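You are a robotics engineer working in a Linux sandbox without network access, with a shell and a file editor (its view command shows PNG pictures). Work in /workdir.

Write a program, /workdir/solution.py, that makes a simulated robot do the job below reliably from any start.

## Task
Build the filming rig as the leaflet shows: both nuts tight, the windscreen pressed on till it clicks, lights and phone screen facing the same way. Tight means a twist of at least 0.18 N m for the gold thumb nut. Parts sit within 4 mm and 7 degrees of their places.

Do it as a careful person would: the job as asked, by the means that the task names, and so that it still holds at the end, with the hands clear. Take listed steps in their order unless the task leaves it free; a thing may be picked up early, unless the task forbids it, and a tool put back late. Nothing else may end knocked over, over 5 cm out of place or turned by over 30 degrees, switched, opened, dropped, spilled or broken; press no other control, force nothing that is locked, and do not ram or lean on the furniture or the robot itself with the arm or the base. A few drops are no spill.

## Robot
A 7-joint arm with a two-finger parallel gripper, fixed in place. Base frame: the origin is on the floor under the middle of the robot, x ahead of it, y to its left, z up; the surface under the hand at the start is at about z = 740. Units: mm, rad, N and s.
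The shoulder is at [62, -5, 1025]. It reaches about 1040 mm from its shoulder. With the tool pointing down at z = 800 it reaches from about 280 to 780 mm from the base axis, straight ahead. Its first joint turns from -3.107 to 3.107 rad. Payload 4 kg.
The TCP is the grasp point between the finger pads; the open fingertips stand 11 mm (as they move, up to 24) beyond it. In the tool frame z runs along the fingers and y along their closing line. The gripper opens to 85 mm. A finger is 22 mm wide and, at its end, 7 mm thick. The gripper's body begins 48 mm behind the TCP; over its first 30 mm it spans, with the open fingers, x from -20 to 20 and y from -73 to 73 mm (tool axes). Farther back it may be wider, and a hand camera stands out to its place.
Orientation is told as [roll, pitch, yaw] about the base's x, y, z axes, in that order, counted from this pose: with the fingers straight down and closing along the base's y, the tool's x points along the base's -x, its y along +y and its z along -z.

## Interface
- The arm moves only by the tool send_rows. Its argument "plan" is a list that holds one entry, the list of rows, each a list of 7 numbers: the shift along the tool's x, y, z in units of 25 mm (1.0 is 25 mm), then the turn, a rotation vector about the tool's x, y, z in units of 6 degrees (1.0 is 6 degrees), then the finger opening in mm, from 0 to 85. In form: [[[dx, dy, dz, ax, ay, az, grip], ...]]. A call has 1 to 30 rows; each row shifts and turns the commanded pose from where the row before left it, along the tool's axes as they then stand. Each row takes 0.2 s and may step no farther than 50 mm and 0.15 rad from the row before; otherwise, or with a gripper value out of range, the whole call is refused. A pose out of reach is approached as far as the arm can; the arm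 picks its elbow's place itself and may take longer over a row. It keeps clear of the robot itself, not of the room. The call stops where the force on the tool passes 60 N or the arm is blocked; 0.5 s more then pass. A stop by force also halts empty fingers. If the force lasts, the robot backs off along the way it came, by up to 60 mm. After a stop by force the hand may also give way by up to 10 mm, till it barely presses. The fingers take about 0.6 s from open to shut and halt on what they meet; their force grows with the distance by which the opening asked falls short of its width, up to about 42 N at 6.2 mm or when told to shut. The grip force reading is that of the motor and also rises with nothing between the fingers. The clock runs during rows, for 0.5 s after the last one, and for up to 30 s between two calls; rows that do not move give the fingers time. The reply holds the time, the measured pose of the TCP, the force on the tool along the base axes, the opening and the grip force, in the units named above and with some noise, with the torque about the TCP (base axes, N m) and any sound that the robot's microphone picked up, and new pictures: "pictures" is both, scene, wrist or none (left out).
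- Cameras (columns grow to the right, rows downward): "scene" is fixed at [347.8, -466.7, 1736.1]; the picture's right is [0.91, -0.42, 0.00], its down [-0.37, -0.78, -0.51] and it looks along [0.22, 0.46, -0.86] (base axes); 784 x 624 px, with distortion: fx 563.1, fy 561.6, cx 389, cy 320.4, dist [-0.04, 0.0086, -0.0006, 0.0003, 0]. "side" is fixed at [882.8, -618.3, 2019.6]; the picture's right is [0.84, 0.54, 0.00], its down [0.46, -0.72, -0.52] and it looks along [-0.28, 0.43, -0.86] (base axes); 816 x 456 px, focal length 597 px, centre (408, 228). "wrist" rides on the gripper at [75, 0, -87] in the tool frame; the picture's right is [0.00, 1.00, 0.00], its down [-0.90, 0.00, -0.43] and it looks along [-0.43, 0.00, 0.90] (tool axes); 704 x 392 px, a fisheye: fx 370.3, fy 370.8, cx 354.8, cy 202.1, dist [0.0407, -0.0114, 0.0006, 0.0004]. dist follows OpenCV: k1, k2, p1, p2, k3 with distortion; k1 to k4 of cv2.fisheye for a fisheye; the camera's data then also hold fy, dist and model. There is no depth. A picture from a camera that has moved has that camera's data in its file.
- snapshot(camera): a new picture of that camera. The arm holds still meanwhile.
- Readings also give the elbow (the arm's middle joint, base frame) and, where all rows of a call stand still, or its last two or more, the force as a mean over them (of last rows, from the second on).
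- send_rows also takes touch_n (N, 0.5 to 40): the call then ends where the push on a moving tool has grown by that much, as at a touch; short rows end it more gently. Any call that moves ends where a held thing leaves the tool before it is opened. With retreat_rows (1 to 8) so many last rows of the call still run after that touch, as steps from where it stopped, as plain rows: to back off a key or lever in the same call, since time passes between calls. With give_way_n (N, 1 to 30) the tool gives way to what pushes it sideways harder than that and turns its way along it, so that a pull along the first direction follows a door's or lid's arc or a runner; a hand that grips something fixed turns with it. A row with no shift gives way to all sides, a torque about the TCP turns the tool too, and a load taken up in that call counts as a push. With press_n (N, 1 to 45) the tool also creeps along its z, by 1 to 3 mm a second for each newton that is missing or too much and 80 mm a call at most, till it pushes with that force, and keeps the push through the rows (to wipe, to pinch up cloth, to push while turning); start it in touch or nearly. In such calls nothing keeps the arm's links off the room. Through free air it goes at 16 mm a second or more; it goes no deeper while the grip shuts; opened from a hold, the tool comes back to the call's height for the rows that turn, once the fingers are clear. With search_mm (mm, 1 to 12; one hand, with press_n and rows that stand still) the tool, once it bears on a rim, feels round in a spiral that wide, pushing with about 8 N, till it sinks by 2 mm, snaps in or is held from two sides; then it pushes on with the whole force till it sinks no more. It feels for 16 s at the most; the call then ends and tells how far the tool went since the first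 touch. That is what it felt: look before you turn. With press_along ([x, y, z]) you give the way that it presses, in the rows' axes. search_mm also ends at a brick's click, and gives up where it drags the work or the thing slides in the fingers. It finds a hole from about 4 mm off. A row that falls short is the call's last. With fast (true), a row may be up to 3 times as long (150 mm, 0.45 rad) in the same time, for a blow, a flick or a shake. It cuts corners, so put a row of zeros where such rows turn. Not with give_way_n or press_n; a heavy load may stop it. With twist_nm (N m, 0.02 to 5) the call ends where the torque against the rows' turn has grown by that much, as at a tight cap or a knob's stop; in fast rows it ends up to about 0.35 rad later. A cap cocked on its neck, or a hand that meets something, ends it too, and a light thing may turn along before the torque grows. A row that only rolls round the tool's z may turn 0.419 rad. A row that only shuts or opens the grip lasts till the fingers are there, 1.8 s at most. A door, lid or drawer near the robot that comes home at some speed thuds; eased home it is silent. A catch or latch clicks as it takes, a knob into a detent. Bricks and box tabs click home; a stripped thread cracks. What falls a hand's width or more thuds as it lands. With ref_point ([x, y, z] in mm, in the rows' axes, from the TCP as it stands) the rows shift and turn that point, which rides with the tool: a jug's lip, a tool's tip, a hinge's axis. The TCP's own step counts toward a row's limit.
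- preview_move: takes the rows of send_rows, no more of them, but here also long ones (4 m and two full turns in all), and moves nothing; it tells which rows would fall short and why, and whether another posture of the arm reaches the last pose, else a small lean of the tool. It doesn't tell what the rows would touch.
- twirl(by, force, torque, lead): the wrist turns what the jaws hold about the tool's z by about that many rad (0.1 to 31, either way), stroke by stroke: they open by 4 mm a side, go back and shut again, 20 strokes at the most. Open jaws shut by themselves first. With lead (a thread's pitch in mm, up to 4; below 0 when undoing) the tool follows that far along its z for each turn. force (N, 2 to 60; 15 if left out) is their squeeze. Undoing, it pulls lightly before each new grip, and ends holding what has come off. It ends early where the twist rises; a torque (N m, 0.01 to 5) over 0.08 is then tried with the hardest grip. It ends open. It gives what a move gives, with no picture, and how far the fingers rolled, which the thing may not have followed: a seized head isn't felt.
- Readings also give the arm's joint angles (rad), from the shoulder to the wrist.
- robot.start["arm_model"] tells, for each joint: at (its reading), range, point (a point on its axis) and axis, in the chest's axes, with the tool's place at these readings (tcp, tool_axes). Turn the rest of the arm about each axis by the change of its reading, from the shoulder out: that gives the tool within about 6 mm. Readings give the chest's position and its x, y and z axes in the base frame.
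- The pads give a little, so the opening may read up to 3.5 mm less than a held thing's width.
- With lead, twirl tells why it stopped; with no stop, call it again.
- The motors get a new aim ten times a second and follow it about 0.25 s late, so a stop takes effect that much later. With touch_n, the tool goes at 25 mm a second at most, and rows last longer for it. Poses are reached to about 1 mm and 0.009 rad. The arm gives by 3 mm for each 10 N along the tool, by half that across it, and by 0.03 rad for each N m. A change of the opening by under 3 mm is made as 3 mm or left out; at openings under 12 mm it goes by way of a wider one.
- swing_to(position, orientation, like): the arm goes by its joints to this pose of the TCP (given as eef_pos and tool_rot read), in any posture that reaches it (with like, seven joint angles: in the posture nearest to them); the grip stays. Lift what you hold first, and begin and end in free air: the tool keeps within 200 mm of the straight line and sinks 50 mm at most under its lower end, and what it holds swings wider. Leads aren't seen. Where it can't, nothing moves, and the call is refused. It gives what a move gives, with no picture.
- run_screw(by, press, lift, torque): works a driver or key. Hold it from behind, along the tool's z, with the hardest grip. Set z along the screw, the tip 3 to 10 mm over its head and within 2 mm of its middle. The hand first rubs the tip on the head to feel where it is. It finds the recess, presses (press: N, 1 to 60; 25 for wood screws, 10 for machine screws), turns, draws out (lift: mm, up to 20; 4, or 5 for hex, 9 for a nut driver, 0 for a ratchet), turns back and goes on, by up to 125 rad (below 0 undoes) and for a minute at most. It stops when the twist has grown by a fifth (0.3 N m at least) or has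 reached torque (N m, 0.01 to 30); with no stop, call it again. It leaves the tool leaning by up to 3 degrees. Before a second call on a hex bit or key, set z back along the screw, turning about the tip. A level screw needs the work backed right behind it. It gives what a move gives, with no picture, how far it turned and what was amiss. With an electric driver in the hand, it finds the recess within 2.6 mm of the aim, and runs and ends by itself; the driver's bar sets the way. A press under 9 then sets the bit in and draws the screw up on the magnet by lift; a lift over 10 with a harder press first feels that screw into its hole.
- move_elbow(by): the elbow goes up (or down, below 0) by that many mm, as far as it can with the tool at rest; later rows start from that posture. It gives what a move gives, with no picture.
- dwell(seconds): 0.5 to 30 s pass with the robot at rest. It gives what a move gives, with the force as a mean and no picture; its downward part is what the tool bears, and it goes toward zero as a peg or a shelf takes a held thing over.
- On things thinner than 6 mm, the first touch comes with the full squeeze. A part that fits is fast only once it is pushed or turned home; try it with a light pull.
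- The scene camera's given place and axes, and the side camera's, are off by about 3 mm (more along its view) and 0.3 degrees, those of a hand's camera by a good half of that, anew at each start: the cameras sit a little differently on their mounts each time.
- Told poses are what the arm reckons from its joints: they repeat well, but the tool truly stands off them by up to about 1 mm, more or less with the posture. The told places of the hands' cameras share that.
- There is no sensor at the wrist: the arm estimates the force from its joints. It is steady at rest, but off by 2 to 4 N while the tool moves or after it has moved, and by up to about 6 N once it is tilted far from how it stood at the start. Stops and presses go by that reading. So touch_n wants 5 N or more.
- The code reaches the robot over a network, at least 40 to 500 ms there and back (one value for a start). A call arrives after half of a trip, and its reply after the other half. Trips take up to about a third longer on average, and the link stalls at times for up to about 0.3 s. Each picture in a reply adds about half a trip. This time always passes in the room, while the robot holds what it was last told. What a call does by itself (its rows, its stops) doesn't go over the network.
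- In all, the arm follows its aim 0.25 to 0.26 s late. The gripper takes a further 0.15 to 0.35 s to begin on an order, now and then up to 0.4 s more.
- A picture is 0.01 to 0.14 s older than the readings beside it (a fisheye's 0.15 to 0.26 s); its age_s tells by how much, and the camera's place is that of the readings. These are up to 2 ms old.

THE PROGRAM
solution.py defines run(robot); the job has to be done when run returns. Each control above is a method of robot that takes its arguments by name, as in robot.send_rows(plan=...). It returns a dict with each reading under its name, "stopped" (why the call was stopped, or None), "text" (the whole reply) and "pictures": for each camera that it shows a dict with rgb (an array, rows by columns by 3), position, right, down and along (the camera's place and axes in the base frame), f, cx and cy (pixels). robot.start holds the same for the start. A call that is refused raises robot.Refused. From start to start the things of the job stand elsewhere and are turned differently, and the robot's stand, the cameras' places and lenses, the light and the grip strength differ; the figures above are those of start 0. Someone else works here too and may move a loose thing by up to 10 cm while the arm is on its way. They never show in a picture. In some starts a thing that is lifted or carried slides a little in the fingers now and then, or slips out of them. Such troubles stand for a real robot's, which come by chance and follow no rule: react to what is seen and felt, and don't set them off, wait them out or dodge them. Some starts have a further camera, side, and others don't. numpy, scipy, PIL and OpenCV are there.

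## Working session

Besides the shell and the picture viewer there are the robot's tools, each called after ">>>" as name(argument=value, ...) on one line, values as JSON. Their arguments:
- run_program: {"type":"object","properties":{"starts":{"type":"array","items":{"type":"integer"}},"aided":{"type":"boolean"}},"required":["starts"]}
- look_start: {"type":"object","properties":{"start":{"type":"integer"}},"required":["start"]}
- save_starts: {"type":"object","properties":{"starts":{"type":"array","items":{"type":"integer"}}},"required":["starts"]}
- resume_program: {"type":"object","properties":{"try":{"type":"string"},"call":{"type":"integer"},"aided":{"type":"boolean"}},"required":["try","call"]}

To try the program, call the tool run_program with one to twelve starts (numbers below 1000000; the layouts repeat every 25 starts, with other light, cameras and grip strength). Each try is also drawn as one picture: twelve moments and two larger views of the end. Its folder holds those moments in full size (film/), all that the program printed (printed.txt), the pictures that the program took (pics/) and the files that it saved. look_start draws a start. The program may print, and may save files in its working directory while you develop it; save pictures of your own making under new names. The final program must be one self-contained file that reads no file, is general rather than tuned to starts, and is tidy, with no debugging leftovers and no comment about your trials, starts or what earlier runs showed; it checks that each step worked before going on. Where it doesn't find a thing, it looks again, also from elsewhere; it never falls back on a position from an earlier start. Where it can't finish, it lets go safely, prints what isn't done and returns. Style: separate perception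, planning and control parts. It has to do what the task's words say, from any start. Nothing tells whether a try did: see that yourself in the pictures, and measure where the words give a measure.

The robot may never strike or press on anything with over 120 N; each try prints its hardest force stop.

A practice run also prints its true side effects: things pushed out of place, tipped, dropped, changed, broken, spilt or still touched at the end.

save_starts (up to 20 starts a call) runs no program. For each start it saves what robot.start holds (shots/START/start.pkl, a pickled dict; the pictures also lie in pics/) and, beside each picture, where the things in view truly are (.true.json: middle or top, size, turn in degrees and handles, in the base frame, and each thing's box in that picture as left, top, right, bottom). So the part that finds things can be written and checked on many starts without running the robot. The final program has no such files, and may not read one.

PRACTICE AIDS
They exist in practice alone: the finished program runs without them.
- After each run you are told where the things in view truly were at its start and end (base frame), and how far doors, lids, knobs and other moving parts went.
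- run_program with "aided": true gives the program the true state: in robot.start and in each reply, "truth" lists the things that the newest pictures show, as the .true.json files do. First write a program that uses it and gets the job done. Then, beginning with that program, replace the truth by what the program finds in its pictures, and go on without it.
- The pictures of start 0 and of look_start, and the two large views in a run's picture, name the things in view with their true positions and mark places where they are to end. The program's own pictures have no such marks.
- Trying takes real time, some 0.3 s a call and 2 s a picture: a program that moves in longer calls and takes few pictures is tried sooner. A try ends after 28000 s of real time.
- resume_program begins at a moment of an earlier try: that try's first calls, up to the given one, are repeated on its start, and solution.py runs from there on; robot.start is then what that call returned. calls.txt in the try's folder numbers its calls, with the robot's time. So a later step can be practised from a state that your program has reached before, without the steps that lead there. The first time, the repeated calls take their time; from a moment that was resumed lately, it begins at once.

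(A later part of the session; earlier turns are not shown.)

```bash
cd /workdir && cat src/75_worker.py
```

```text
# =====================================================================================
# Control: looking, carrying, taking and setting down
# =====================================================================================

FOAM_SQUEEZE = 14.0


class Setback(Exception):
    """A step did not work; it may be tried again."""


@dataclass
class Load:
    thing: Thing           # keeps the pose at which it was taken
    taken: Grasp
    outline: Outline
    in_hand: np.ndarray    # the part's pose in the tool frame
    sure: np.ndarray       # that pose when it was last known for sure
    has_slid: bool = False
    false_alarms: int = 0  # slides that the hand camera saw and the scene camera did not

    @property
    def in_doubt(self):
        return self.in_hand is not self.sure

    @property
    def grasp(self):
        return replace(self.taken, hand=inv(self.in_hand))

    @property
    def solids(self):
        return self.thing.kind.shape.solids.moved(self.in_hand)


class Worker:
    """The arm with its camera, what it knows of the table, and what it holds."""

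    def __init__(self, robot):
        self.arm, self.world = Arm(robot), World()
        self.scene = scene = View(robot.start['pictures']['scene'], self.arm.tool, self.arm.opening)
        self.bearing = bearing_of(scene.on_level(scene.middle[None], TABLE_Z)[0] - SHOULDER)
        self.mount_error, self.scene_error = np.eye(4), np.eye(4)
        self.load = None
        self.lost = []     # things that are not where they were last known to be

    # ----- moving about -----

    def body(self):
        if self.load:
            return laden_body(self.arm.opening, self.load.thing.kind, self.load.in_hand)
        return hand_body(round(min(self.arm.opening, WIDEST)))

    def try_travel(self, goal):
        """Takes the hand and its load through free space to the goal; gives False if there is no way."""
        arm, space, body = self.arm, Space(self.world), self.body()
        route = plan_route(space, body, arm.aim, goal)
        if route is None:
            return False
        up, postures, down = route
        arrived = (arm.move(*up) and (not postures or arm.swing(*postures, functools.partial(space.may_swing, body)))
                   and arm.move(*down))
        self.check_hold()
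        if not arrived:
            raise Setback('the arm was stopped on its way')
        return True

    def travel(self, goal):
        if not self.try_travel(goal):
            raise Setback('there is no free way')

    def set_fingers(self, opening):
        """Opens or shuts the empty hand, after rising as far as that takes room."""
        space, body, low = Space(self.world), hand_body(round(opening)), self.arm.aim
        if space.clearance(body, low) < 3:
            stands = (raised(low, low[2, 3] + up) for up in range(30, 300, 30))
            self.travel(next((stand for stand in stands if stand is not None and space.clearance(body, stand) > 3), low))
        self.arm.grip(opening)

    # ----- looking -----

    def look(self):
        picture = self.arm.picture()
        self.check_hold()
        view = View(picture, self.arm.tool, self.arm.opening, self.load and self.load.solids)
        view.correct(self.mount_error)
        return view

    def look_from(self, stands):
        """Views from those of the stands, well above the table, that the hand can get to."""
        views = []
        for stand in stands:
            if self.try_travel(stand):
                if not self.load and self.arm.asked < WIDEST:
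                    self.set_fingers(WIDEST)
                views.append(self.look())
        return views or [self.look()]

    def look_over(self, place):
        return self.look_from(stands_over(Space(self.world), self.body() + hand_body(WIDEST), place))

    def look_at_rig(self):
        views = self.look_over(apply(self.world.the(BASE).frame, POST_TOP * Z))
        follow_rig(self.world, views)
        return views

    def first_survey(self):
        """Looks over the whole table, learns how the cameras sit, and finds the things."""
        views = [self.look()]
        for again in (False, True):
            openings = itertools.chain((60, 30), itertools.repeat(WIDEST))
            for stand, opening in zip(survey_stands(self.bearing, again), openings):
                if self.arm.swing(self.arm.joints, posture(stand)):
                    if opening != self.arm.asked:
                        self.arm.grip(opening)
                    views.append(self.look())
            self.world, self.mount_error = survey(views, self.bearing)
            if not self.world.missing():
                break
        if self.world.things:
            self.world.find_missing(views, convincing=PRESENT)
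            self.scene_error = calibrate_fixed(self.scene, self.world.things)

    def review(self):
        """Looks over the whole table again, for what has been moved and for what is missing."""
        world, views = self.world, []
        for again in (False, True):
            views += self.look_from(survey_stands(self.bearing, again))
            follow_rig(world, views)
            for thing in note_changes(world, views, world.the(BASE), doubt=CERTAIN)[1]:
                world.strike_off(thing)
            world.find_missing(views, convincing=PRESENT if again else CONVINCING)
            if not world.missing():
                return

    def find_lost(self):
        """Looks for each lost thing round the place where it was lost."""
        world = self.world
        while self.lost:
            thing = self.lost.pop()
            views = self.look_over(np.append(thing.middle[:2], TABLE_Z))
            fit = world.search_berths(thing.kind, views)
            if rating(fit) < CERTAIN:
                fit = max(fit, world.search_near(thing.kind, thing.middle, 200, views), key=rating)
            if rating(fit) > CONVINCING:
                world.add(thing.kind, fit.frame)
            for other in note_changes(world, views, world.the(BASE))[1]:
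                world.strike_off(other)

    def lose(self, thing):
        self.world.strike_off(thing)
        self.lost.append(thing)
        raise Setback(f'the {thing.kind.name} is not where it should be')

    # ----- taking and holding -----

    def approach(self, thing, ready):
        """Comes up to a thing, looking at it from the side and from the ready pose.
        Tells whether it, and all round it, still stood as expected."""
        world, views = self.world, []
        for stand in vantages(Space(world), self.body(), ready, thing, world.solids(thing))[:1] + [ready]:
            self.travel(stand)
            views.append(self.look())
            if len(views) > 1 and any(thing in some for some in note_changes(world, views[-1:])):
                return False
            fit = find_again(world, thing, views)
            if rating(fit) < PRESENT:
                self.lose(thing)
            moved = displacement(thing, fit.frame) > 6
            world.move(thing, fit.frame)
            if moved or (len(views) == 1 and note_changes(world, views, thing)[0]):
                return False
        return True

    def close_on(self, thing, tool, width):
        """Moves the open fingers in and shuts them on a thing of this width."""
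        arm, ready, opening = self.arm, self.arm.aim, self.arm.asked
        if not arm.move(backed(tool, STAND_OFF - 8), tool, speed=60, touch_n=14):
            arm.move(ready, speed=100)
            raise Setback(f'the fingers met something at the {thing.kind.name}')
        if thing.kind is WINDSCREEN:
            arm.grip(width - FOAM_SQUEEZE, rows=5)
        elif not max(width - 3.6, 0.8) < arm.grip(0) < width + 3:
            arm.grip(opening)
            arm.move(ready, speed=100)
            raise Setback(f'the fingers missed the {thing.kind.name}')

    def take(self, thing, grasp):
        """Takes a thing up; gives False if things have been moved, so that the transfer must be planned anew."""
        self.set_fingers(grasp.opening)
        try:
            if not self.approach(thing, backed(grasp.tool_at(thing.kind, thing.frame), STAND_OFF)):
                return False
            tool = grasp.tool_at(thing.kind, thing.frame)
            self.close_on(thing, tool, grasp.width)
        except Setback:
            thing.failed += (grasp.hand,)
            raise
        self.world.strike_off(thing)
        in_hand = inv(self.arm.tool) @ tool @ inv(grasp.hand)
        in_hand[1, 3] = inv(grasp.hand)[1, 3]
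        load = self.load = Load(thing, grasp, Outline(thing.kind), in_hand, in_hand)
        load.in_hand = load.sure = load.outline.learn(in_hand, self.look())
        self.arm.move_by(LIFT * Z, speed=50)
        self.check_hold()
        return True

    def note_slip(self):
        self.lost.append(Thing(self.load.thing.kind, self.arm.tool @ self.load.in_hand))
        self.load = None
        raise Setback(f'the {self.lost[-1].kind.name} slipped out of the fingers')

    def check_hold(self):
        """The fingers' opening tells whether a part is still held; for foam, which gives way, it only confirms a slip."""
        arm, load = self.arm, self.load
        if load:
            least = 0 if load.thing.kind is WINDSCREEN else 0.9 * load.taken.width - 1.5
            if arm.stopped_by('left the tool'):
                arm.rest(4)
                least = max(least, arm.asked + 0.7)
            if arm.opening < least:
                self.note_slip()

    def look_at_load(self):
        """Gives a new view and the held part's pose in the tool frame; a slide in the fingers is taken note of."""
        view, load = self.look(), self.load
        if load.thing.kind is WINDSCREEN and not load.outline.is_there(load.in_hand, view):
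            self.note_slip()
        in_hand, slid = load.outline.locate(load.in_hand, view)
        if slid and load.false_alarms < 2:
            load.in_hand, load.has_slid = in_hand, True
            view.set_load(load.solids)
        return view, load.in_hand if slid else in_hand

    def show_load(self):
        """Holds the part up to the scene camera, which sees it from the side, and takes note of how it sits."""
        arm, load, kind = self.arm, self.load, self.load.thing.kind
        stands = showing_stands(self.world, self.scene, self.body(), arm.aim)
        for stand in itertools.islice(stands, 0 if kind is NUT else 2):
            self.travel(stand)
            view, outline = self.look(), Outline(kind)
            side_view = View(arm.snapshot('scene'), arm.tool, arm.opening)
            side_view.correct(self.scene_error)
            in_hand = outline.measure(load.sure, view, side_view)
            if in_hand is not None:
                slid = displacement(Thing(kind, load.sure), in_hand) > 3
                load.false_alarms += load.in_doubt and not slid
                load.in_hand, load.outline, load.has_slid = in_hand, outline, load.has_slid or slid
                break
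        load.sure = load.in_hand

    # ----- setting down and pushing -----

    def let_go(self, frame, seat=None):
        """Opens the fingers, leaving the part at this frame, and draws back."""
        thing = Thing(self.load.thing.kind, frame, seat)
        self.arm.grip(self.load.taken.release)
        self.load = None
        self.world.things.append(thing)
        self.arm.move(backed(self.arm.tool, STAND_OFF), speed=100)
        return thing

    def lay_down(self, target=None):
        """Sets the held part on the table, at the target if that can still be reached."""
        arm, load, world = self.arm, self.load, self.world
        for _ in range(3):
            if not target or not best_target(Space(world), load.thing.kind, load.grasp, [target]):
                target = plan_parking(world, load.thing, load.grasp)
            if not target:
                break
            self.travel(shifted(target.frame @ inv(load.in_hand), target.drop * Z))
            view, in_hand = self.look_at_load()
            home = target.frame @ inv(in_hand)
            if not note_changes(world, [view])[0] and angle_between(home, arm.aim) < 0.1:
                arm.move(shifted(home, target.drop * Z), speed=60)
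                arm.lower(target.drop + 0.5)
                self.check_hold()
                thing = self.let_go(target.frame)
                if rating(refit(world, thing, [self.look()])) < PRESENT:
                    self.lose(thing)
                return
        self.set_down_by_touch()

    def set_down_by_touch(self):
        """Lowers the held part, however it sits in the fingers, onto a free place and lets go; it must be found anew."""
        arm, load = self.arm, self.load
        for place in free_places(self.world, load.thing):
            tool = pose(place, turn((bearing_of(place - SHOULDER) + math.pi) * Z) @ FINGERS_DOWN)
            if self.try_travel(shifted(tool, (self.body().points[:, 2].max() + 30) * Z)):
                break
        arm.lower(arm.aim[2, 3] - TABLE_Z)
        self.lose(self.let_go(arm.tool @ load.in_hand))

    def shove(self, thing, path):
        """Pushes a thing over the table with the shut fingertips, and finds it again."""
        arm, (ready, start, end, clear) = self.arm, path
        self.set_fingers(0)
        if self.approach(thing, ready):
            if arm.move(start, speed=60, touch_n=12):
                arm.move(end, speed=40, touch_n=18)
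            arm.move_by(clear[:3, 3] - end[:3, 3], speed=100)
            self.world.strike_off(thing)
            self.lost.append(thing)
            self.find_lost()

    def drag_base(self, drag):
        """Draws the base a little aside by one of its posts, and finds it again."""
        arm, base = self.arm, self.world.the(BASE)
        path = [inv(base.frame) @ tool for tool in drag_path(self.world, drag)]
        self.set_fingers(40)
        if self.approach(base, backed(base.frame @ path[0], STAND_OFF)):
            path = [base.frame @ hand for hand in path]
            self.close_on(base, path[0], 20)
            arm.glide([shifted(tool, 2.5 * Z) for tool in path] + path[-1:], speed=30)
            arm.grip(40)
            arm.move_by(STAND_OFF * Z)
            self.world.move(base, drag.base_at(base.frame))
            self.look_at_rig()
```

```bash
cd /workdir && cat src/80_fitting.py src/90_job.py
```

```text
# =====================================================================================
# Control: fitting a part into its seat
# =====================================================================================

THREAD_PITCH, NUT_TORQUE, LEAST_NUT_ROLL = 1.25, 0.3, 20.0
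GRIP_PUSH, FIRMEST_PUSH = 24.0, 52.0
OVERRUN = 11.0    # the arm gives, so it aims this far beyond a place at which it expects a touch
NUDGES = ((0, 0), (0, 0), (1.5, 0), (-1.5, 0), (0, 0), (0, 1.5), (0, -1.5), (3, 0), (0, 0), (-3, 0), (1.5, 1.5), (-1.5, -1.5))


def has_clicked(arm):
    return arm.heard('click', 'snap')


def looks_seated(worker, thing):
    fit = fit_in_seat(worker.world, thing, [worker.look()])
    return fit.score > 0.42 and fit.amount > 15 and -4 < fit.frame[2, 3] - thing.frame[2, 3] < 2.5


def press_on(worker, thing, force):
    """Presses on a seated part's top with the fingertips; gives how far it was felt to stand above its place."""
    arm, (touch, opening) = worker.arm, pressing_pose(worker.world, thing)
    above = shifted(touch, (HOVER + thing.seat.entry) * Z)
    worker.set_fingers(opening)
    worker.travel(above)
    arm.rest(3)
    idle = arm.force
    if arm.lower(above[2, 3] - touch[2, 3] + OVERRUN):
        arm.push(force, idle, touch[2, 3] - (9 if thing.kind is WINDSCREEN else 4))
    short = arm.tool[2, 3] - touch[2, 3]
    arm.move(above, speed=100)
    return short


def press_home(worker, thing):
    """Presses on a part until it is felt, or heard, to be home. One that will not go home has to be fitted anew."""
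    for force in (thing.seat.push, min(1.35 * thing.seat.push, FIRMEST_PUSH)):
        short = press_on(worker, thing, force)
        if has_clicked(worker.arm) if thing.kind is WINDSCREEN else -4 < short < 2.5:
            return
    if short > 3:
        thing.frame, thing.seat = shifted(thing.frame, short * Z), None
        raise Setback(f'the {thing.kind.name} does not go home')
    if short < -4 and not looks_seated(worker, thing):
        worker.lose(thing)


def check_rig(worker):
    """Looks over the parts on the bar: one that has fallen out is lost, one that may not be home is pressed on."""
    world, views = worker.world, worker.look_at_rig()
    for thing in [thing for thing in world.things if thing.seat]:
        on_top = thing.seat.push and thing.seat.host is not BASE
        if on_top and has_fallen(world, thing, views):
            worker.lose(thing)
        if not thing.checked or (on_top and stands_proud(world, thing, views)):
            thing.checked = True
            press_home(worker, topmost(world, thing))


class Fitting:
    """Brings the held part into its seat, makes it fast, and checks that it sits there."""

    def __init__(self, worker, target):
        self.worker, self.arm, self.world, self.load = worker, worker.arm, worker.world, worker.load
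        self.seat, self.kind, self.host = target.seat, target.seat.kind, worker.world.the(target.seat.host)
        self.in_host = inv(self.host.frame) @ target.frame
        self.views = []
        self.home = None           # the tool's pose once the part is in its seat
        self.idle = None           # the force reading in free air

    @property
    def target(self):
        return Target(self.host.frame @ self.in_host, self.seat)

    @property
    def short(self):
        """How far the held part still is above its place."""
        return self.arm.tool[2, 3] - self.home[2, 3]

    def run(self):
        self.insert()
        firm = self.screw_down() if self.kind is NUT else self.push_home()
        thing = self.worker.let_go(self.host.frame @ pose(self.seat.place), self.seat)
        if not (looks_seated(self.worker, thing) and firm):
            press_home(self.worker, thing)
        thing.checked = True

    def hover(self):
        """The tool's pose just above the seat, for the way that the part now sits in the fingers."""
        if self.load.has_slid:
            space, frame = Space(self.world), self.target.frame
            targets = sorted(seat_targets(self.world, self.seat), key=lambda target: angle_between(target.frame, frame))
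            target = next((target for target in targets if still_fits(space, self.load.grasp, target)), None)
            if not target:
                raise Setback(f'the {self.kind.name} sits badly in the fingers')
            self.in_host = inv(self.host.frame) @ target.frame
        return shifted(self.target.frame @ inv(self.load.in_hand), self.target.drop * Z)

    def look(self):
        """Looks at the held part and at the host that is to take it; tells whether the host is where it was."""
        view, in_hand = self.worker.look_at_load()
        self.views = self.views[-2:] + [view]
        fit = examine(self.host.kind, self.host.frame, self.views, self.world.solids(self.host), HOSTING, (7, 4, 2.5, 2))
        if rating(fit) > ABSENT:
            self.world.move(self.host, fit.frame)
        self.home, self.idle = self.target.frame @ inv(in_hand), self.arm.force
        return fit.score > 0.35

    def look_from_the_side(self):
        stands = vantages(Space(self.world), self.worker.body(), self.hover(), self.host, self.world.solids(self.host))
        self.worker.travel(stands[0] if stands else self.hover())
        self.views = []
        return self.look()

    def find_host(self, first):
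        """Makes sure of where the host is: at first a look from the side may do, else the whole rig is looked over."""
        if not (first and self.look_from_the_side()):
            views = self.worker.look_at_rig()
            if not self.look_from_the_side() and self.host.seat and any(
                    fault(self.world, self.host, views) for fault in (has_fallen, stands_proud)):
                raise Setback(f'the {self.host.kind.name} has come out of its seat')

    def take_aim(self):
        for _ in range(4):
            if self.load.in_doubt:
                self.worker.show_load()
            self.worker.travel(self.hover())
            self.look()
            if not self.load.in_doubt and norm(self.hover()[:3, 3] - self.arm.aim[:3, 3]) < 3:
                return True
        return False

    def lower(self):
        """Lowers the part until it meets something. The filter's rails end below the top of the light's face,
        so it comes down in front of that face and is laid against it."""
        arm, front = self.arm, -self.host.frame[:3, 1]
        if self.kind is FILTER:
            arm.move_by(2.5 * front, speed=20)
            if arm.lower(HOVER + 3):
                return True
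            arm.move_by(-3.2 * front, speed=15)
        return arm.lower(arm.aim[2, 3] - self.home[2, 3] + OVERRUN)

    def enter(self, nudge, firmly, feel_round):
        """Lowers the part onto its seat; tells whether it has gone in."""
        arm, inside = self.arm, self.seat.inside
        aside = unit(self.home[:3, 1] * (1, 1, 0))
        arm.move(shifted(self.home, self.target.drop * Z + nudge[0] * np.cross(Z, aside) + nudge[1] * aside), speed=40)
        touched = self.lower()
        self.worker.check_hold()
        if not touched:
            return False
        if self.short > inside and firmly:
            arm.push(min(self.seat.push, 18 if self.kind.stands else 12), self.idle, self.home[2, 3] + 1)
        if self.short > inside and feel_round:
            arm.rest(3, press_n=12, search_mm=3, press_along=(-arm.tool[2, :3]).tolist())
            arm.aim = arm.tool
        if self.short < inside and not self.kind.stands:
            self.worker.look_at_load()
        self.worker.check_hold()
        return -6 < self.short < inside and not self.load.in_doubt

    def insert(self):
        """A part that can stand is soon given up, to be taken anew. A flat one gets more attempts, and gentler ones,
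        since it easily pivots between the pads."""
        for attempt, nudge in enumerate(NUDGES[:7] if self.kind.stands else NUDGES):
            if attempt in (1, 4, 8):
                self.worker.show_load()
            if attempt % 4 == 0:
                self.find_host(first=not attempt)
            if self.take_aim():
                self.arm.sounds.clear()
                if self.enter(nudge, firmly=self.kind.stands or attempt > 0, feel_round=attempt in (4, 8)):
                    return
                self.arm.move_by(max(self.target.drop - self.short, HOVER) * Z, speed=40)
        raise Setback(f'the {self.kind.name} did not go in')

    def push_home(self):
        """Pushes the part in as hard as the fingers hold it; tells whether that has brought it home."""
        force = min(self.seat.push, GRIP_PUSH)
        felt = self.arm.push(force, self.idle, self.home[2, 3] - 3)
        if self.kind is WINDSCREEN:
            return has_clicked(self.arm)
        return felt > force - 4 and abs(self.short) < 2 and not self.load.has_slid

    def screw_down(self):
        """Turns the nut until it is tight. One that jams early, or never tightens, is taken off again."""
        arm, rolled = self.arm, 0.0
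        for _ in range(6):
            rolled += arm.twirl(by=31, force=20, torque=NUT_TORQUE, lead=THREAD_PITCH)
            if arm.stopped_by('torque asked') and rolled > LEAST_NUT_ROLL:
                return True
        for _ in range(5):
            arm.twirl(by=-31, force=40, lead=-THREAD_PITCH)
            if arm.reply['stopped']:
                break
        arm.grip(0)
        self.worker.check_hold()
        if arm.move_by(self.target.drop * Z, speed=25, touch_n=8):
            raise Setback('the thumb nut did not run down its thread')
        return False


# =====================================================================================
# The job
# =====================================================================================

MOST_SETBACKS, MOST_TRIES = 16, 14


class Job:
    """Works through the leaflet, and recovers from what goes wrong on the way."""

    def __init__(self, robot):
        self.worker = Worker(robot)
        self.troubles = (Setback, robot.Refused)
        self.tries = dict.fromkeys(SEATS, 0)
        self.drags = 0
        self.first_base_frame = None

    @property
    def world(self):
        return self.worker.world

    def run(self):
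        self.worker.first_survey()
        if not self.world.all(BASE):
            print('Not done: the base of the rig was not found, so nothing was built.')
            return
        self.first_base_frame = self.world.the(BASE).frame
        self.persist(self.make_room, 5)
        self.persist(self.build, MOST_SETBACKS)
        self.withdraw()
        left = ', '.join(f'{seat.kind.name} (step {seat.panel})' for seat in self.world.open_seats())
        print(f'Not done: these parts are not fitted: {left}.' if left else 'The rig is built.')

    def persist(self, stage, most_setbacks):
        for count in range(most_setbacks):
            try:
                self.recover(after_setback=count > 0)
                stage()
                return
            except self.troubles as trouble:
                print(f'Setback: {trouble}.')

    def recover(self, after_setback):
        """Empties the hand, and makes sure of where things are."""
        worker = self.worker
        if worker.load:
            worker.lay_down()
        unexplained = after_setback and not worker.lost
        worker.find_lost()
        if unexplained or self.world.lacks_parts():
            worker.review()
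        if unexplained or any(thing.seat and not thing.checked for thing in self.world.things):
            check_rig(worker)

    def make_room(self):
        """Settles which way the rig faces, and moves what would be in its way or hard to get at beside it."""
        base = self.world.the(BASE)
        while not self.world.lacks_parts():
            facing, drag, awkward = plan_site(self.world, self.first_base_frame, 3 * 4 ** self.drags)
            if not drag:
                base.frame = base.frame @ facing
                for thing in awkward:
                    self.stand_aside(thing)
                return
            self.drags += 1
            self.worker.drag_base(drag)

    def stand_aside(self, thing):
        for _ in range(3):
            transfer = plan_transfer(self.world, thing)
            if not transfer or self.carry_out(thing, transfer):
                return

    def carry_out(self, thing, transfer):
        """Gives False if things have been moved, so that the transfer must be planned anew."""
        if not self.worker.take(thing, transfer.grasp):
            return False
        if transfer.target.seat:
            Fitting(self.worker, transfer.target).run()
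        else:
            self.worker.lay_down(transfer.target)
        return True

    def build(self):
        while self.world.open_seats():
            panel = self.world.open_seats()[0].panel
            seats = [seat for seat in self.world.open_seats() if seat.panel == panel and self.tries[seat] < MOST_TRIES]
            if not seats:
                return
            self.advance(sorted(seats, key=lambda seat: self.tries[seat] // 5))
        check_rig(self.worker)

    def advance(self, seats):
        """Brings a part nearer to the first of these seats for which there is a way."""
        for seat in seats:
            thing, transfer = plan_step(self.world, seat)
            if transfer:
                self.tries[seat] += 1
                self.carry_out(thing, transfer)
                return
        for seat in seats:
            self.tries[seat] += 3
            for thing in self.world.loose(seat.kind):
                path = None if is_stored(thing) else plan_shove(self.world, thing)
                if path:
                    self.worker.shove(thing, path)
                    return
        raise Setback(f'no way was found to take the {seats[0].kind.name}')

    def withdraw(self):
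        """Sets down what is still held, and takes the hand up clear of everything."""
        worker = self.worker
        if worker.load:
            with contextlib.suppress(*self.troubles):
                worker.set_down_by_touch()
        high = raised(worker.arm.aim, TABLE_Z + 330)
        if high is not None:
            with contextlib.suppress(*self.troubles):
                worker.try_travel(high)


def run(robot):
    Job(robot).run()
```

```bash
cd /workdir && cat src/60_grasps.py src/65_steps.py
```

```text
# =====================================================================================
# Planning: how to take a part and bring it to its place
# =====================================================================================

STAND_OFF, LIFT, HOVER = 50.0, 28.0, 18.0


@dataclass
class Grasp:
    hand: np.ndarray       # the tool's pose in the part's frame
    width: float
    opening: float         # of the fingers on the way in
    lean: float            # the part rolls by this angle as the fingers shut
    cost: float

    @property
    def release(self):
        return min(self.width + 8, WIDEST)

    def tool_at(self, kind, frame):
        """The tool's pose to take a part that lies at this frame."""
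        tool = frame @ self.hand
        if not self.lean:
            return tool
        rolled = turned_about(frame, self.lean * tool[:3, 0], apply(frame, kind.middle))
        sunk = apply(frame, kind.skin)[:, 2].min() - apply(rolled, kind.skin)[:, 2].min()
        return shifted(rolled, sunk * Z) @ self.hand


@dataclass
class Target:
    frame: np.ndarray      # the part's pose at the end
    seat: Seat = None      # without one, the part is only set on the table, to be taken anew
    cost: float = 0.0      # of all that remains to be done with it

    @property
    def drop(self):
        """The length of the last, straight way down."""
        return HOVER + (self.seat.entry if self.seat else 5)

    @property
    def steepest(self):
        """How far the hand may tilt: a nut is turned from above, and what cannot stand may need a level hand."""
        if not self.seat:
            return 62 * DEG
        return (3 if self.seat.kind is NUT else 62 if self.seat.kind.stands else 92) * DEG


@dataclass
class Transfer:
    grasp: Grasp
    target: Target
    cost: float


def backed(tool, distance):
    return shifted(tool, -distance * tool[:3, 2])


def grasp_choices(thing):
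    """All ways to take a thing from above; each is a list of grasps that differ in depth and opening."""
    rot = thing.frame[:3, :3]
    level = math.atan2(-rot[2, 0], rot[2, 1])
    for hold in thing.kind.holds:
        axes = [heading(level + a * DEG) for a in range(0, 180, 15)] if hold.axis is None else [hold.axis]
        leans = (0,) if hold.axis is None or is_stored(thing) else (0, 6 * DEG, -6 * DEG, 12 * DEG, -12 * DEG)
        openings = sorted({min(hold.width + extra, WIDEST) for extra in (16, 8)}, reverse=True)
        for axis, angle in itertools.product(axes, np.arange(-180, 180, 7.5) * DEG):
            approach = turn(angle * axis) @ (-Z if abs(axis[2]) < 0.5 else X)
            if abs(rot[2] @ axis) > 0.66 or rot[2] @ approach > -0.45:
                continue
            for side, lean in itertools.product((1, -1), leans):
                hand = pose(hold.spot, np.array([np.cross(side * axis, approach), side * axis, approach]).T)
                cost = hold.cost + 0.8 * math.acos(min(-rot[2] @ approach, 1)) ** 2 + (1 + 8 * abs(lean)) * (lean != 0)
                cost += 8 * max(abs(rot[2] @ axis) - 0.33, 0)
                cost += 3 * sum(angle_between(hand, failed) < 0.35 for failed in thing.failed)
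                yield [Grasp(backed(hand, tip_reach(hold.width) - depth), hold.width, opening, lean,
                             cost + 0.15 * i + 0.3 * j)
                       for j, opening in enumerate(openings) for i, depth in enumerate(hold.depths)]


def crowding(clearance):
    return 2.0 * max(0.0, 1 - clearance / 10) ** 2 if clearance >= 0 else math.inf


def room_cost(space, grasp, opening, tool):
    """The cost of coming in or leaving with the fingers this far open, and of having them shut there."""
    shut, wide = hand_body(round(grasp.width)), hand_body(round(opening))
    if space.clearance(shut, tool, ample=0) < 0 or space.clearance(wide, tool, ample=0) < 0:
        return math.inf
    return crowding(space.clearance(wide, *(backed(tool, d) for d in (8, 20, 35, STAND_OFF)), ample=10))


def lift_cost(space, kind, grasp, tool, lift):
    """The cost of getting away with the load: straight up, or out from under something."""
    laden = laden_body(grasp.width, kind, inv(grasp.hand))
    lifted = shifted(tool, lift * Z)
    if space.clearance(hand_body(round(grasp.width)), shifted(tool, lift / 2 * Z), ample=0) < 0:
        return math.inf
    for cost, way in ((0, Z), (1, unit(tool[:3, 2] * (-1, -1, 0)))):
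        if space.clearance(laden, *(shifted(lifted, d * way) for d in range(0, 100, 18)), enough=1, ample=1) >= 1:
            return cost
    return math.inf


def reaching_cost(grasp, target, bound=math.inf):
    """The target's own cost and that of the arm's posture there; infinite if it passes the bound."""
    tool = target.frame @ grasp.hand
    tilt = tilt_of(tool, -Z)
    cost = target.cost + 1.6 * tilt ** 2
    if tilt > target.steepest or cost >= bound:
        return math.inf
    return cost + strain_along(shifted(tool, target.drop * Z), tool, backed(tool, STAND_OFF))


def placing_cost(space, kind, grasp, target):
    tool = target.frame @ grasp.hand
    cost = room_cost(space, grasp, grasp.release, tool)
    return cost if cost < math.inf and lift_cost(space, kind, grasp, tool, target.drop) == 0 else math.inf


def best_target(space, kind, grasp, targets):
    """Where a part that is already held can go most easily; None if to none of the targets."""
    best, bound = None, math.inf
    for cost, target in sorted(((reaching_cost(grasp, t), t) for t in targets), key=lambda pair: pair[0]):
        cost += placing_cost(space, kind, grasp, target) if cost < bound else 0
        if cost < bound:
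            best, bound = target, cost
    return best


def still_fits(space, grasp, target):
    """Whether a part that has slid in the fingers can go into its seat all the same."""
    tool, off = shifted(target.frame @ grasp.hand, 3 * Z), grasp.hand[:3, 3]
    if target.seat.kind is NUT and (norm(off[:2]) > 1.5 or off[2] - tip_reach(grasp.width) > 10):
        return False
    room = space.clearance(hand_body(round(grasp.release)), *(backed(tool, d) for d in (0, 25, STAND_OFF)), enough=-1)
    return reaching_cost(grasp, target) < math.inf and room >= -1


class TransferPlanner:
    """Finds the grasp that suits both where a thing lies and where it is to go."""

    def __init__(self, world, thing):
        self.thing, self.kind = thing, thing.kind
        self.space = Space(world, thing)
        self.picks, self.pick_costs = [], {}
        for grasps in grasp_choices(thing):
            tool = grasps[0].tool_at(thing.kind, thing.frame)
            strain = strain_along(backed(tool, STAND_OFF), tool, shifted(tool, LIFT * Z))
            if strain < math.inf:
                self.picks.append((grasps[0].cost + 0.5 * strain, tool, grasps))
        self.picks.sort(key=lambda pick: pick[0])

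    def pick_cost(self, grasp):
        if id(grasp) not in self.pick_costs:
            tool = grasp.tool_at(self.kind, self.thing.frame)
            cost = room_cost(self.space, grasp, grasp.opening, tool)
            if cost < math.inf:
                fingers = apply(grasp.hand, hand_body(round(grasp.opening)).points)
                fingers = fingers[(np.abs(fingers - self.kind.middle) < self.kind.size / 2 + 2).all(1)]
                fits = self.kind.shape.solids.distances(fingers).min(initial=1) >= 1
                cost += lift_cost(self.space, self.kind, grasp, tool, LIFT) if fits else math.inf
            self.pick_costs[id(grasp)] = cost
        return self.pick_costs[id(grasp)]

    def can_take(self, bound=math.inf):
        return any(cost + self.pick_cost(grasp) < bound for cost, _, grasps in self.picks if cost < bound for grasp in grasps)

    def best(self, targets, bound=math.inf):
        """The cheapest transfer to one of the targets, if there is one that costs less than the bound."""
        best, slack = None, 0.1
        for base_cost, pick_tool, grasps in self.picks if targets else []:
            if base_cost + min(target.cost for target in targets) + slack >= bound:
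                break
            places = []
            for target in targets:
                cost = base_cost + 0.05 * angle_between(pick_tool, target.frame @ grasps[0].hand)
                places.append((cost + reaching_cost(grasps[0], target, bound - slack - cost), target))
            for (cost, target), grasp in itertools.product(sorted(places, key=lambda p: p[0]), grasps):
                cost += grasp.cost - grasps[0].cost
                if cost + slack < bound and cost + self.pick_cost(grasp) < bound:
                    cost += self.pick_cost(grasp) + placing_cost(self.space, self.kind, grasp, target)
                    if cost < bound:
                        best, bound = Transfer(grasp, target, cost), cost
                    slack += 0.03 * (best is not None)
        return best

# =====================================================================================
# Planning: the steps of the build
# =====================================================================================

REGRASP, FAILED = 3.5, 100.0
DRAG_LEVER, DRAG_GRIP = 100.0, 72.0


def seat_targets(world, seat):
    """The poses, all equally right, that the part may have in its seat."""
    return [Target(frame, seat) for frame in seat.kind.alike(world.the(seat.host).frame @ pose(seat.place))]


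def seat_room(world, seat):
    """How far a part, in its seat and on the way down to it, stays from all that is not part of the rig.
    For a nut, the hand that turns it counts too."""
    space = Space(world, *(t for t in world.things if t.seat or t.kind in (BASE, seat.kind)))
    frames = [target.frame for target in seat_targets(world, seat)]
    if seat.kind is NUT:
        return space.clearance(hand_body(42), *(frame @ pose(26 * Z, FINGERS_DOWN) for frame in frames))
    return space.clearance(part_body(seat.kind), *(shifted(frames[0], up * Z) for up in range(0, 70, 14)))


def pressing_pose(world, thing):
    """The tool's pose and the fingers' opening with which the fingertips touch a seated part's top."""
    kind, opening = thing.kind, 20 if thing.kind is MOUNT else 0
    space, top = Space(world, thing), kind.skin[norm(kind.skin[:, :2]) < 17, 2].max()
    tools = [thing.frame @ pose((top + tip_reach(opening)) * Z, turn(yaw * Z) @ FINGERS_DOWN)
             for yaw in np.arange(4) * math.pi / 2]
    return min(tools, key=lambda tool: strain_along(shifted(tool, (HOVER + thing.seat.entry) * Z), tool)
               + crowding(space.clearance(hand_body(opening), tool))), opening


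def topmost(world, thing):
    """The part through which a part of the rig can be pressed down."""
    over = [rider for rider in world.riders(thing) if norm(rider.frame[:2, 3] - thing.frame[:2, 3]) < 10]
    return max([thing] + over, key=lambda part: part.frame[2, 3])


def free_places(world, thing, count=3):
    """Roomy places on the table, within easy reach and away from where the bar will be."""
    places = np.array([SHOULDER * (1, 1, 0) + far * heading(a) + TABLE_Z * Z
                       for far in range(320, 650, 25) for a in spread(-2, 2, 0.06)])
    places = places[world.inset(places) > 45 + thing.kind.radius]
    solids = Solids.union([world.solids(thing), BAR.shape.solids.moved(world.the(BASE).frame)])
    room = np.min([solids.distances(places + z * Z).min(1) for z in (10, 70, 130)], axis=0) - thing.kind.radius
    worth = np.where(room > 8, np.minimum(room, 90) - 0.15 * np.abs(norm(places[:, :2] - SHOULDER[:2]) - 470), -np.inf)
    found = []
    while len(found) < count and np.isfinite(worth.max(initial=-np.inf)):
        found.append(places[worth.argmax()])
        worth[norm(places - found[-1]) < 110] = -np.inf
    return found


def resting_poses(kind, down, place):
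    return [kind.resting(down, place, yaw) for yaw in spread(0, 2 * math.pi, math.pi / 4)]


def relays(world, thing, frames, onward, bound):
    """Those of the poses on the table from which the thing can go on to one of the onward targets."""
    found = []
    for frame in frames:
        second = TransferPlanner(*world.with_moved(thing, frame)).best(onward, bound - REGRASP)
        if second:
            rolls = [0] if thing.kind.turns or tilt_of(frame) < 0.1 else spread(0, 2 * math.pi, math.pi / 6)
            found += [Target(frame @ pose(rot=turn(a * Z)), cost=second.cost + REGRASP) for a in rolls]
            bound = min(bound, second.cost + REGRASP + 2)
    return found


def plan_transfer(world, thing, seat=None):
    """The next transfer that brings a thing toward its seat, or (without one) toward standing at a free place.
    Where that takes more than one grasp, the thing is first stood up or laid down handier."""
    kind, planner = thing.kind, TransferPlanner(world, thing)
    onward = seat_targets(world, seat) if seat else []
    best = planner.best(onward)
    if is_stored(thing) or (best and best.cost < REGRASP + 1.5) or not planner.can_take():
        return best
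    places = free_places(world, thing)
    for rank, place in enumerate(places if kind.stands else []):
        frames = resting_poses(kind, kind.downs[0], place)
        standing = (relays(world, thing, frames, onward[:kind.turns or 12], FAILED) if seat
                    else [Target(frame, cost=REGRASP) for frame in frames])
        onward += [replace(target, cost=target.cost + 0.2 * rank) for target in standing]
    best = planner.best(onward)
    lying = sorted(kind.downs[kind.stands:], key=lambda down: thing.frame[2, :3] @ unit(down))
    for down, place in itertools.product(lying, places):
        bound = best.cost if best else FAILED
        if bound < 2 * REGRASP + 3:
            break
        better = planner.best(relays(world, thing, resting_poses(kind, down, place), onward, bound), bound)
        if better or best:
            return better or best
    return best


def plan_parking(world, thing, grasp):
    """Where a held part can be set down: best standing at a free place, else lying, else where it lay.
    What cannot stand may be left at a slant, from which it sinks onto its face."""
    kind = thing.kind
    targets = [] if is_stored(thing) else [Target(thing.frame, cost=5)]
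    slants = (0,) if kind.stands else (0, 0.3, 0.6, 1.0, 1.6)
    for place, down, slant in itertools.product(free_places(world, thing), kind.downs, slants):
        cost = 0 if kind.stands and down is kind.downs[0] else 3 + 3 * slant
        targets += [Target(frame, cost=cost) for some in resting_poses(kind, unit(down) - slant * Z, place)
                    for frame in (kind.alike(some) if not kind.turns else [some])]
    return best_target(Space(world, thing), kind, grasp, targets)


def shoving_paths(world, thing, way, far):
    """Yields the tool poses with which the shut fingertips come down behind a thing and push it this way."""
    body, space, own = hand_body(0), Space(world, thing), Space(World(world.table, [thing]))
    outward = bearing_of(thing.middle - SHOULDER)
    leans = [np.zeros(3)] + [tilt * DEG * heading(outward + a * DEG - math.pi / 2)
                             for tilt in (25, 45, 57) for a in (0, 40, -40, 90, -90, 180)]
    for lean, quarters in itertools.product(leans, range(4)):
        rot = turn(lean) @ turn((bearing_of(way) + quarters * math.pi / 2) * Z) @ FINGERS_DOWN
        at_middle = pose(thing.middle - tip_reach(0) * rot[:, 2], rot)
        at_middle[2, 3] = TABLE_Z + 1.8 - (body.points @ rot[2]).min()
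        starts = (shifted(at_middle, -back * way) for back in range(10, round(thing.kind.radius) + 60, 5))
        start = next((tool for tool in starts if posture(tool) is not None and
                      own.clearance(body, *(shifted(tool, up * Z) for up in range(0, 61, 15)), enough=3) > 3), None)
        if start is not None:
            end = shifted(start, (far + 6) * way)
            path = [shifted(start, 60 * Z), start, end, shifted(end, 60 * Z - 10 * way)]
            tools = [blend(a, b, share) for a, b in zip(path, path[1:]) for share in np.linspace(0, 1, 7)]
            if strain_along(*path) < math.inf and space.clearance(body, *tools, enough=1) > 1:
                yield path


def plan_shove(world, thing):
    """How to push a thing that cannot be taken where it lies to a place where it can: the tool's poses, or None."""
    space, body = Space(world, thing), part_body(thing.kind).moved(shifted(thing.frame, 2 * Z))
    need = min(space.clearance(body, np.eye(4), enough=-np.inf), 1) - 1.5
    inward = bearing_of(SHOULDER - thing.middle)
    bearings = sorted(np.arange(-180, 180, 15) * DEG, key=abs)
    for bound, far, bearing in itertools.product((3, 8), (50, 85, 120), bearings):
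        way = heading(inward + bearing)
        end = shifted(thing.frame, far * way)
        if (world.inset(apply(end, thing.kind.skin)).min() > 30
                and space.clearance(body, *(pose(d * way) for d in range(10, far + 11, 10)), enough=need) >= need
                and TransferPlanner(*world.with_moved(thing, end)).can_take(bound)):
            path = next(shoving_paths(world, thing, way, far), None)
            if path:
                return path
    return None


def plan_step(world, seat):
    """The loose thing that gets into the seat most easily, and its next transfer; (None, None) if none does."""
    plans = [(thing, plan_transfer(world, thing, seat)) for thing in world.loose(seat.kind)]
    return min((p for p in plans if p[1]), key=lambda p: p[1].cost, default=(None, None))


def rehearse(world, base_frame, bound=math.inf):
    """What each step of the build would cost with the base at this pose, and which things lie awkwardly for it.
    Ends early once the sum passes the bound."""
    trial, costs, awkward = world.with_moved(world.the(BASE), base_frame)[0], [], []
    for seat in trial.open_seats():
        targets, spare = seat_targets(trial, seat), trial.loose(seat.kind)
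        cost, thing = 2 * crowding(seat_room(trial, seat) / 1.5 - 2), spare[0]
        if cost < FAILED:
            limit = FAILED if is_stored(thing) or seat.kind is BAR else REGRASP + 2
            plans = [(TransferPlanner(trial, thing).best(targets, limit), thing) for thing in spare]
            plan, thing = min(plans, key=lambda pair: pair[0].cost if pair[0] else FAILED)
            if not plan and limit < FAILED:
                awkward.append(world.things[trial.things.index(thing)])
                frames = (frame for place in free_places(trial, thing, 2)
                          for frame in resting_poses(thing.kind, thing.kind.downs[0], place)[::3])
                plan = next((relay for frame in frames for relay in relays(trial, thing, [frame], targets, 10)), None)
                cost += 2
            cost += plan.cost if plan else FAILED
        costs.append(min(cost, FAILED))
        thing.frame, thing.seat = targets[0].frame, seat
        if sum(costs) > bound:
            break
    return costs, awkward


@dataclass
class Drag:
    """The base is drawn along by one post: it slides lengthwise, and turns about its other end."""
    side: int
    angle: float
    slide: float

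    def base_at(self, frame, share=1.0):
        pivot = apply(frame, -self.side * DRAG_LEVER * X)
        return turned_about(frame @ pose(share * self.slide * X), share * self.angle * Z, pivot)

    def tools(self, frame, yaw):
        hand = pose((self.side * POST_X, 0, DRAG_GRIP), turn(yaw * Z) @ FINGERS_DOWN)
        return [self.base_at(frame, share) @ hand for share in np.linspace(0, 1, 7)]


def drag_path(world, drag):
    """The tool's poses for a drag, or None if the base or the hand has no room for it."""
    base = world.the(BASE)
    space = Space(world, base)
    frames = [drag.base_at(base.frame, share) for share in (0.3, 0.6, 1, 1.1)]
    if space.clearance(part_body(BASE).moved(pose(3 * Z)), *frames) < 4:
        return None
    paths = [drag.tools(base.frame, yaw) for yaw in (0, math.pi)]
    paths = [path for path in paths if strain_along(*path) < math.inf and space.clearance(hand_body(40), *path) > 4]
    return min(paths, key=lambda path: strain_along(*path), default=None)


def rig_has_room(world, base_frame):
    trial = world.with_moved(world.the(BASE), base_frame)[0]
    for seat in trial.open_seats():
        if seat_room(trial, seat) < 4:
            return False
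        thing = trial.loose(seat.kind)[0]
        thing.frame, thing.seat = seat_targets(trial, seat)[0].frame, seat
    return True


def plan_site(world, first_frame, drag_cost):
    """Chooses which way the rig faces and whether the base is first drawn a little aside, staying near its first pose.
    Gives the turn of the base's frame for that facing, the drag or None, and the things that will lie awkwardly."""
    now = world.the(BASE).frame
    drags = [Drag(side, angle * DEG, slide) for side in (1, -1) for angle in (0, 10, -10, 17, -17, 24, -24)
             for slide in (0, 15, -15, 28, -28, 40, -40) if angle or slide]
    best, bound, workable = None, math.inf, 0
    for drag in [None] + sorted(drags, key=lambda drag: 4 * abs(drag.angle) + 0.03 * abs(drag.slide)):
        frame = drag.base_at(now) if drag else now
        if drag and (norm(frame[:3, 3] - first_frame[:3, 3]) > 44 or abs(frame[:3, 0] @ first_frame[:3, 1]) > 0.42):
            continue
        for facing in (np.eye(4), HALF_TURN):
            if not drag or (rig_has_room(world, frame @ facing) and drag_path(world, drag)):
                costs, awkward = rehearse(world, frame @ facing, bound)
                cost = sum(costs) + (drag_cost if drag else 0)
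                if cost < bound:
                    best, bound = (facing, drag, awkward), cost
                workable += 1 if bound < FAILED else 0.2
        if bound < 28 or workable >= 5:
            break
    return best
```

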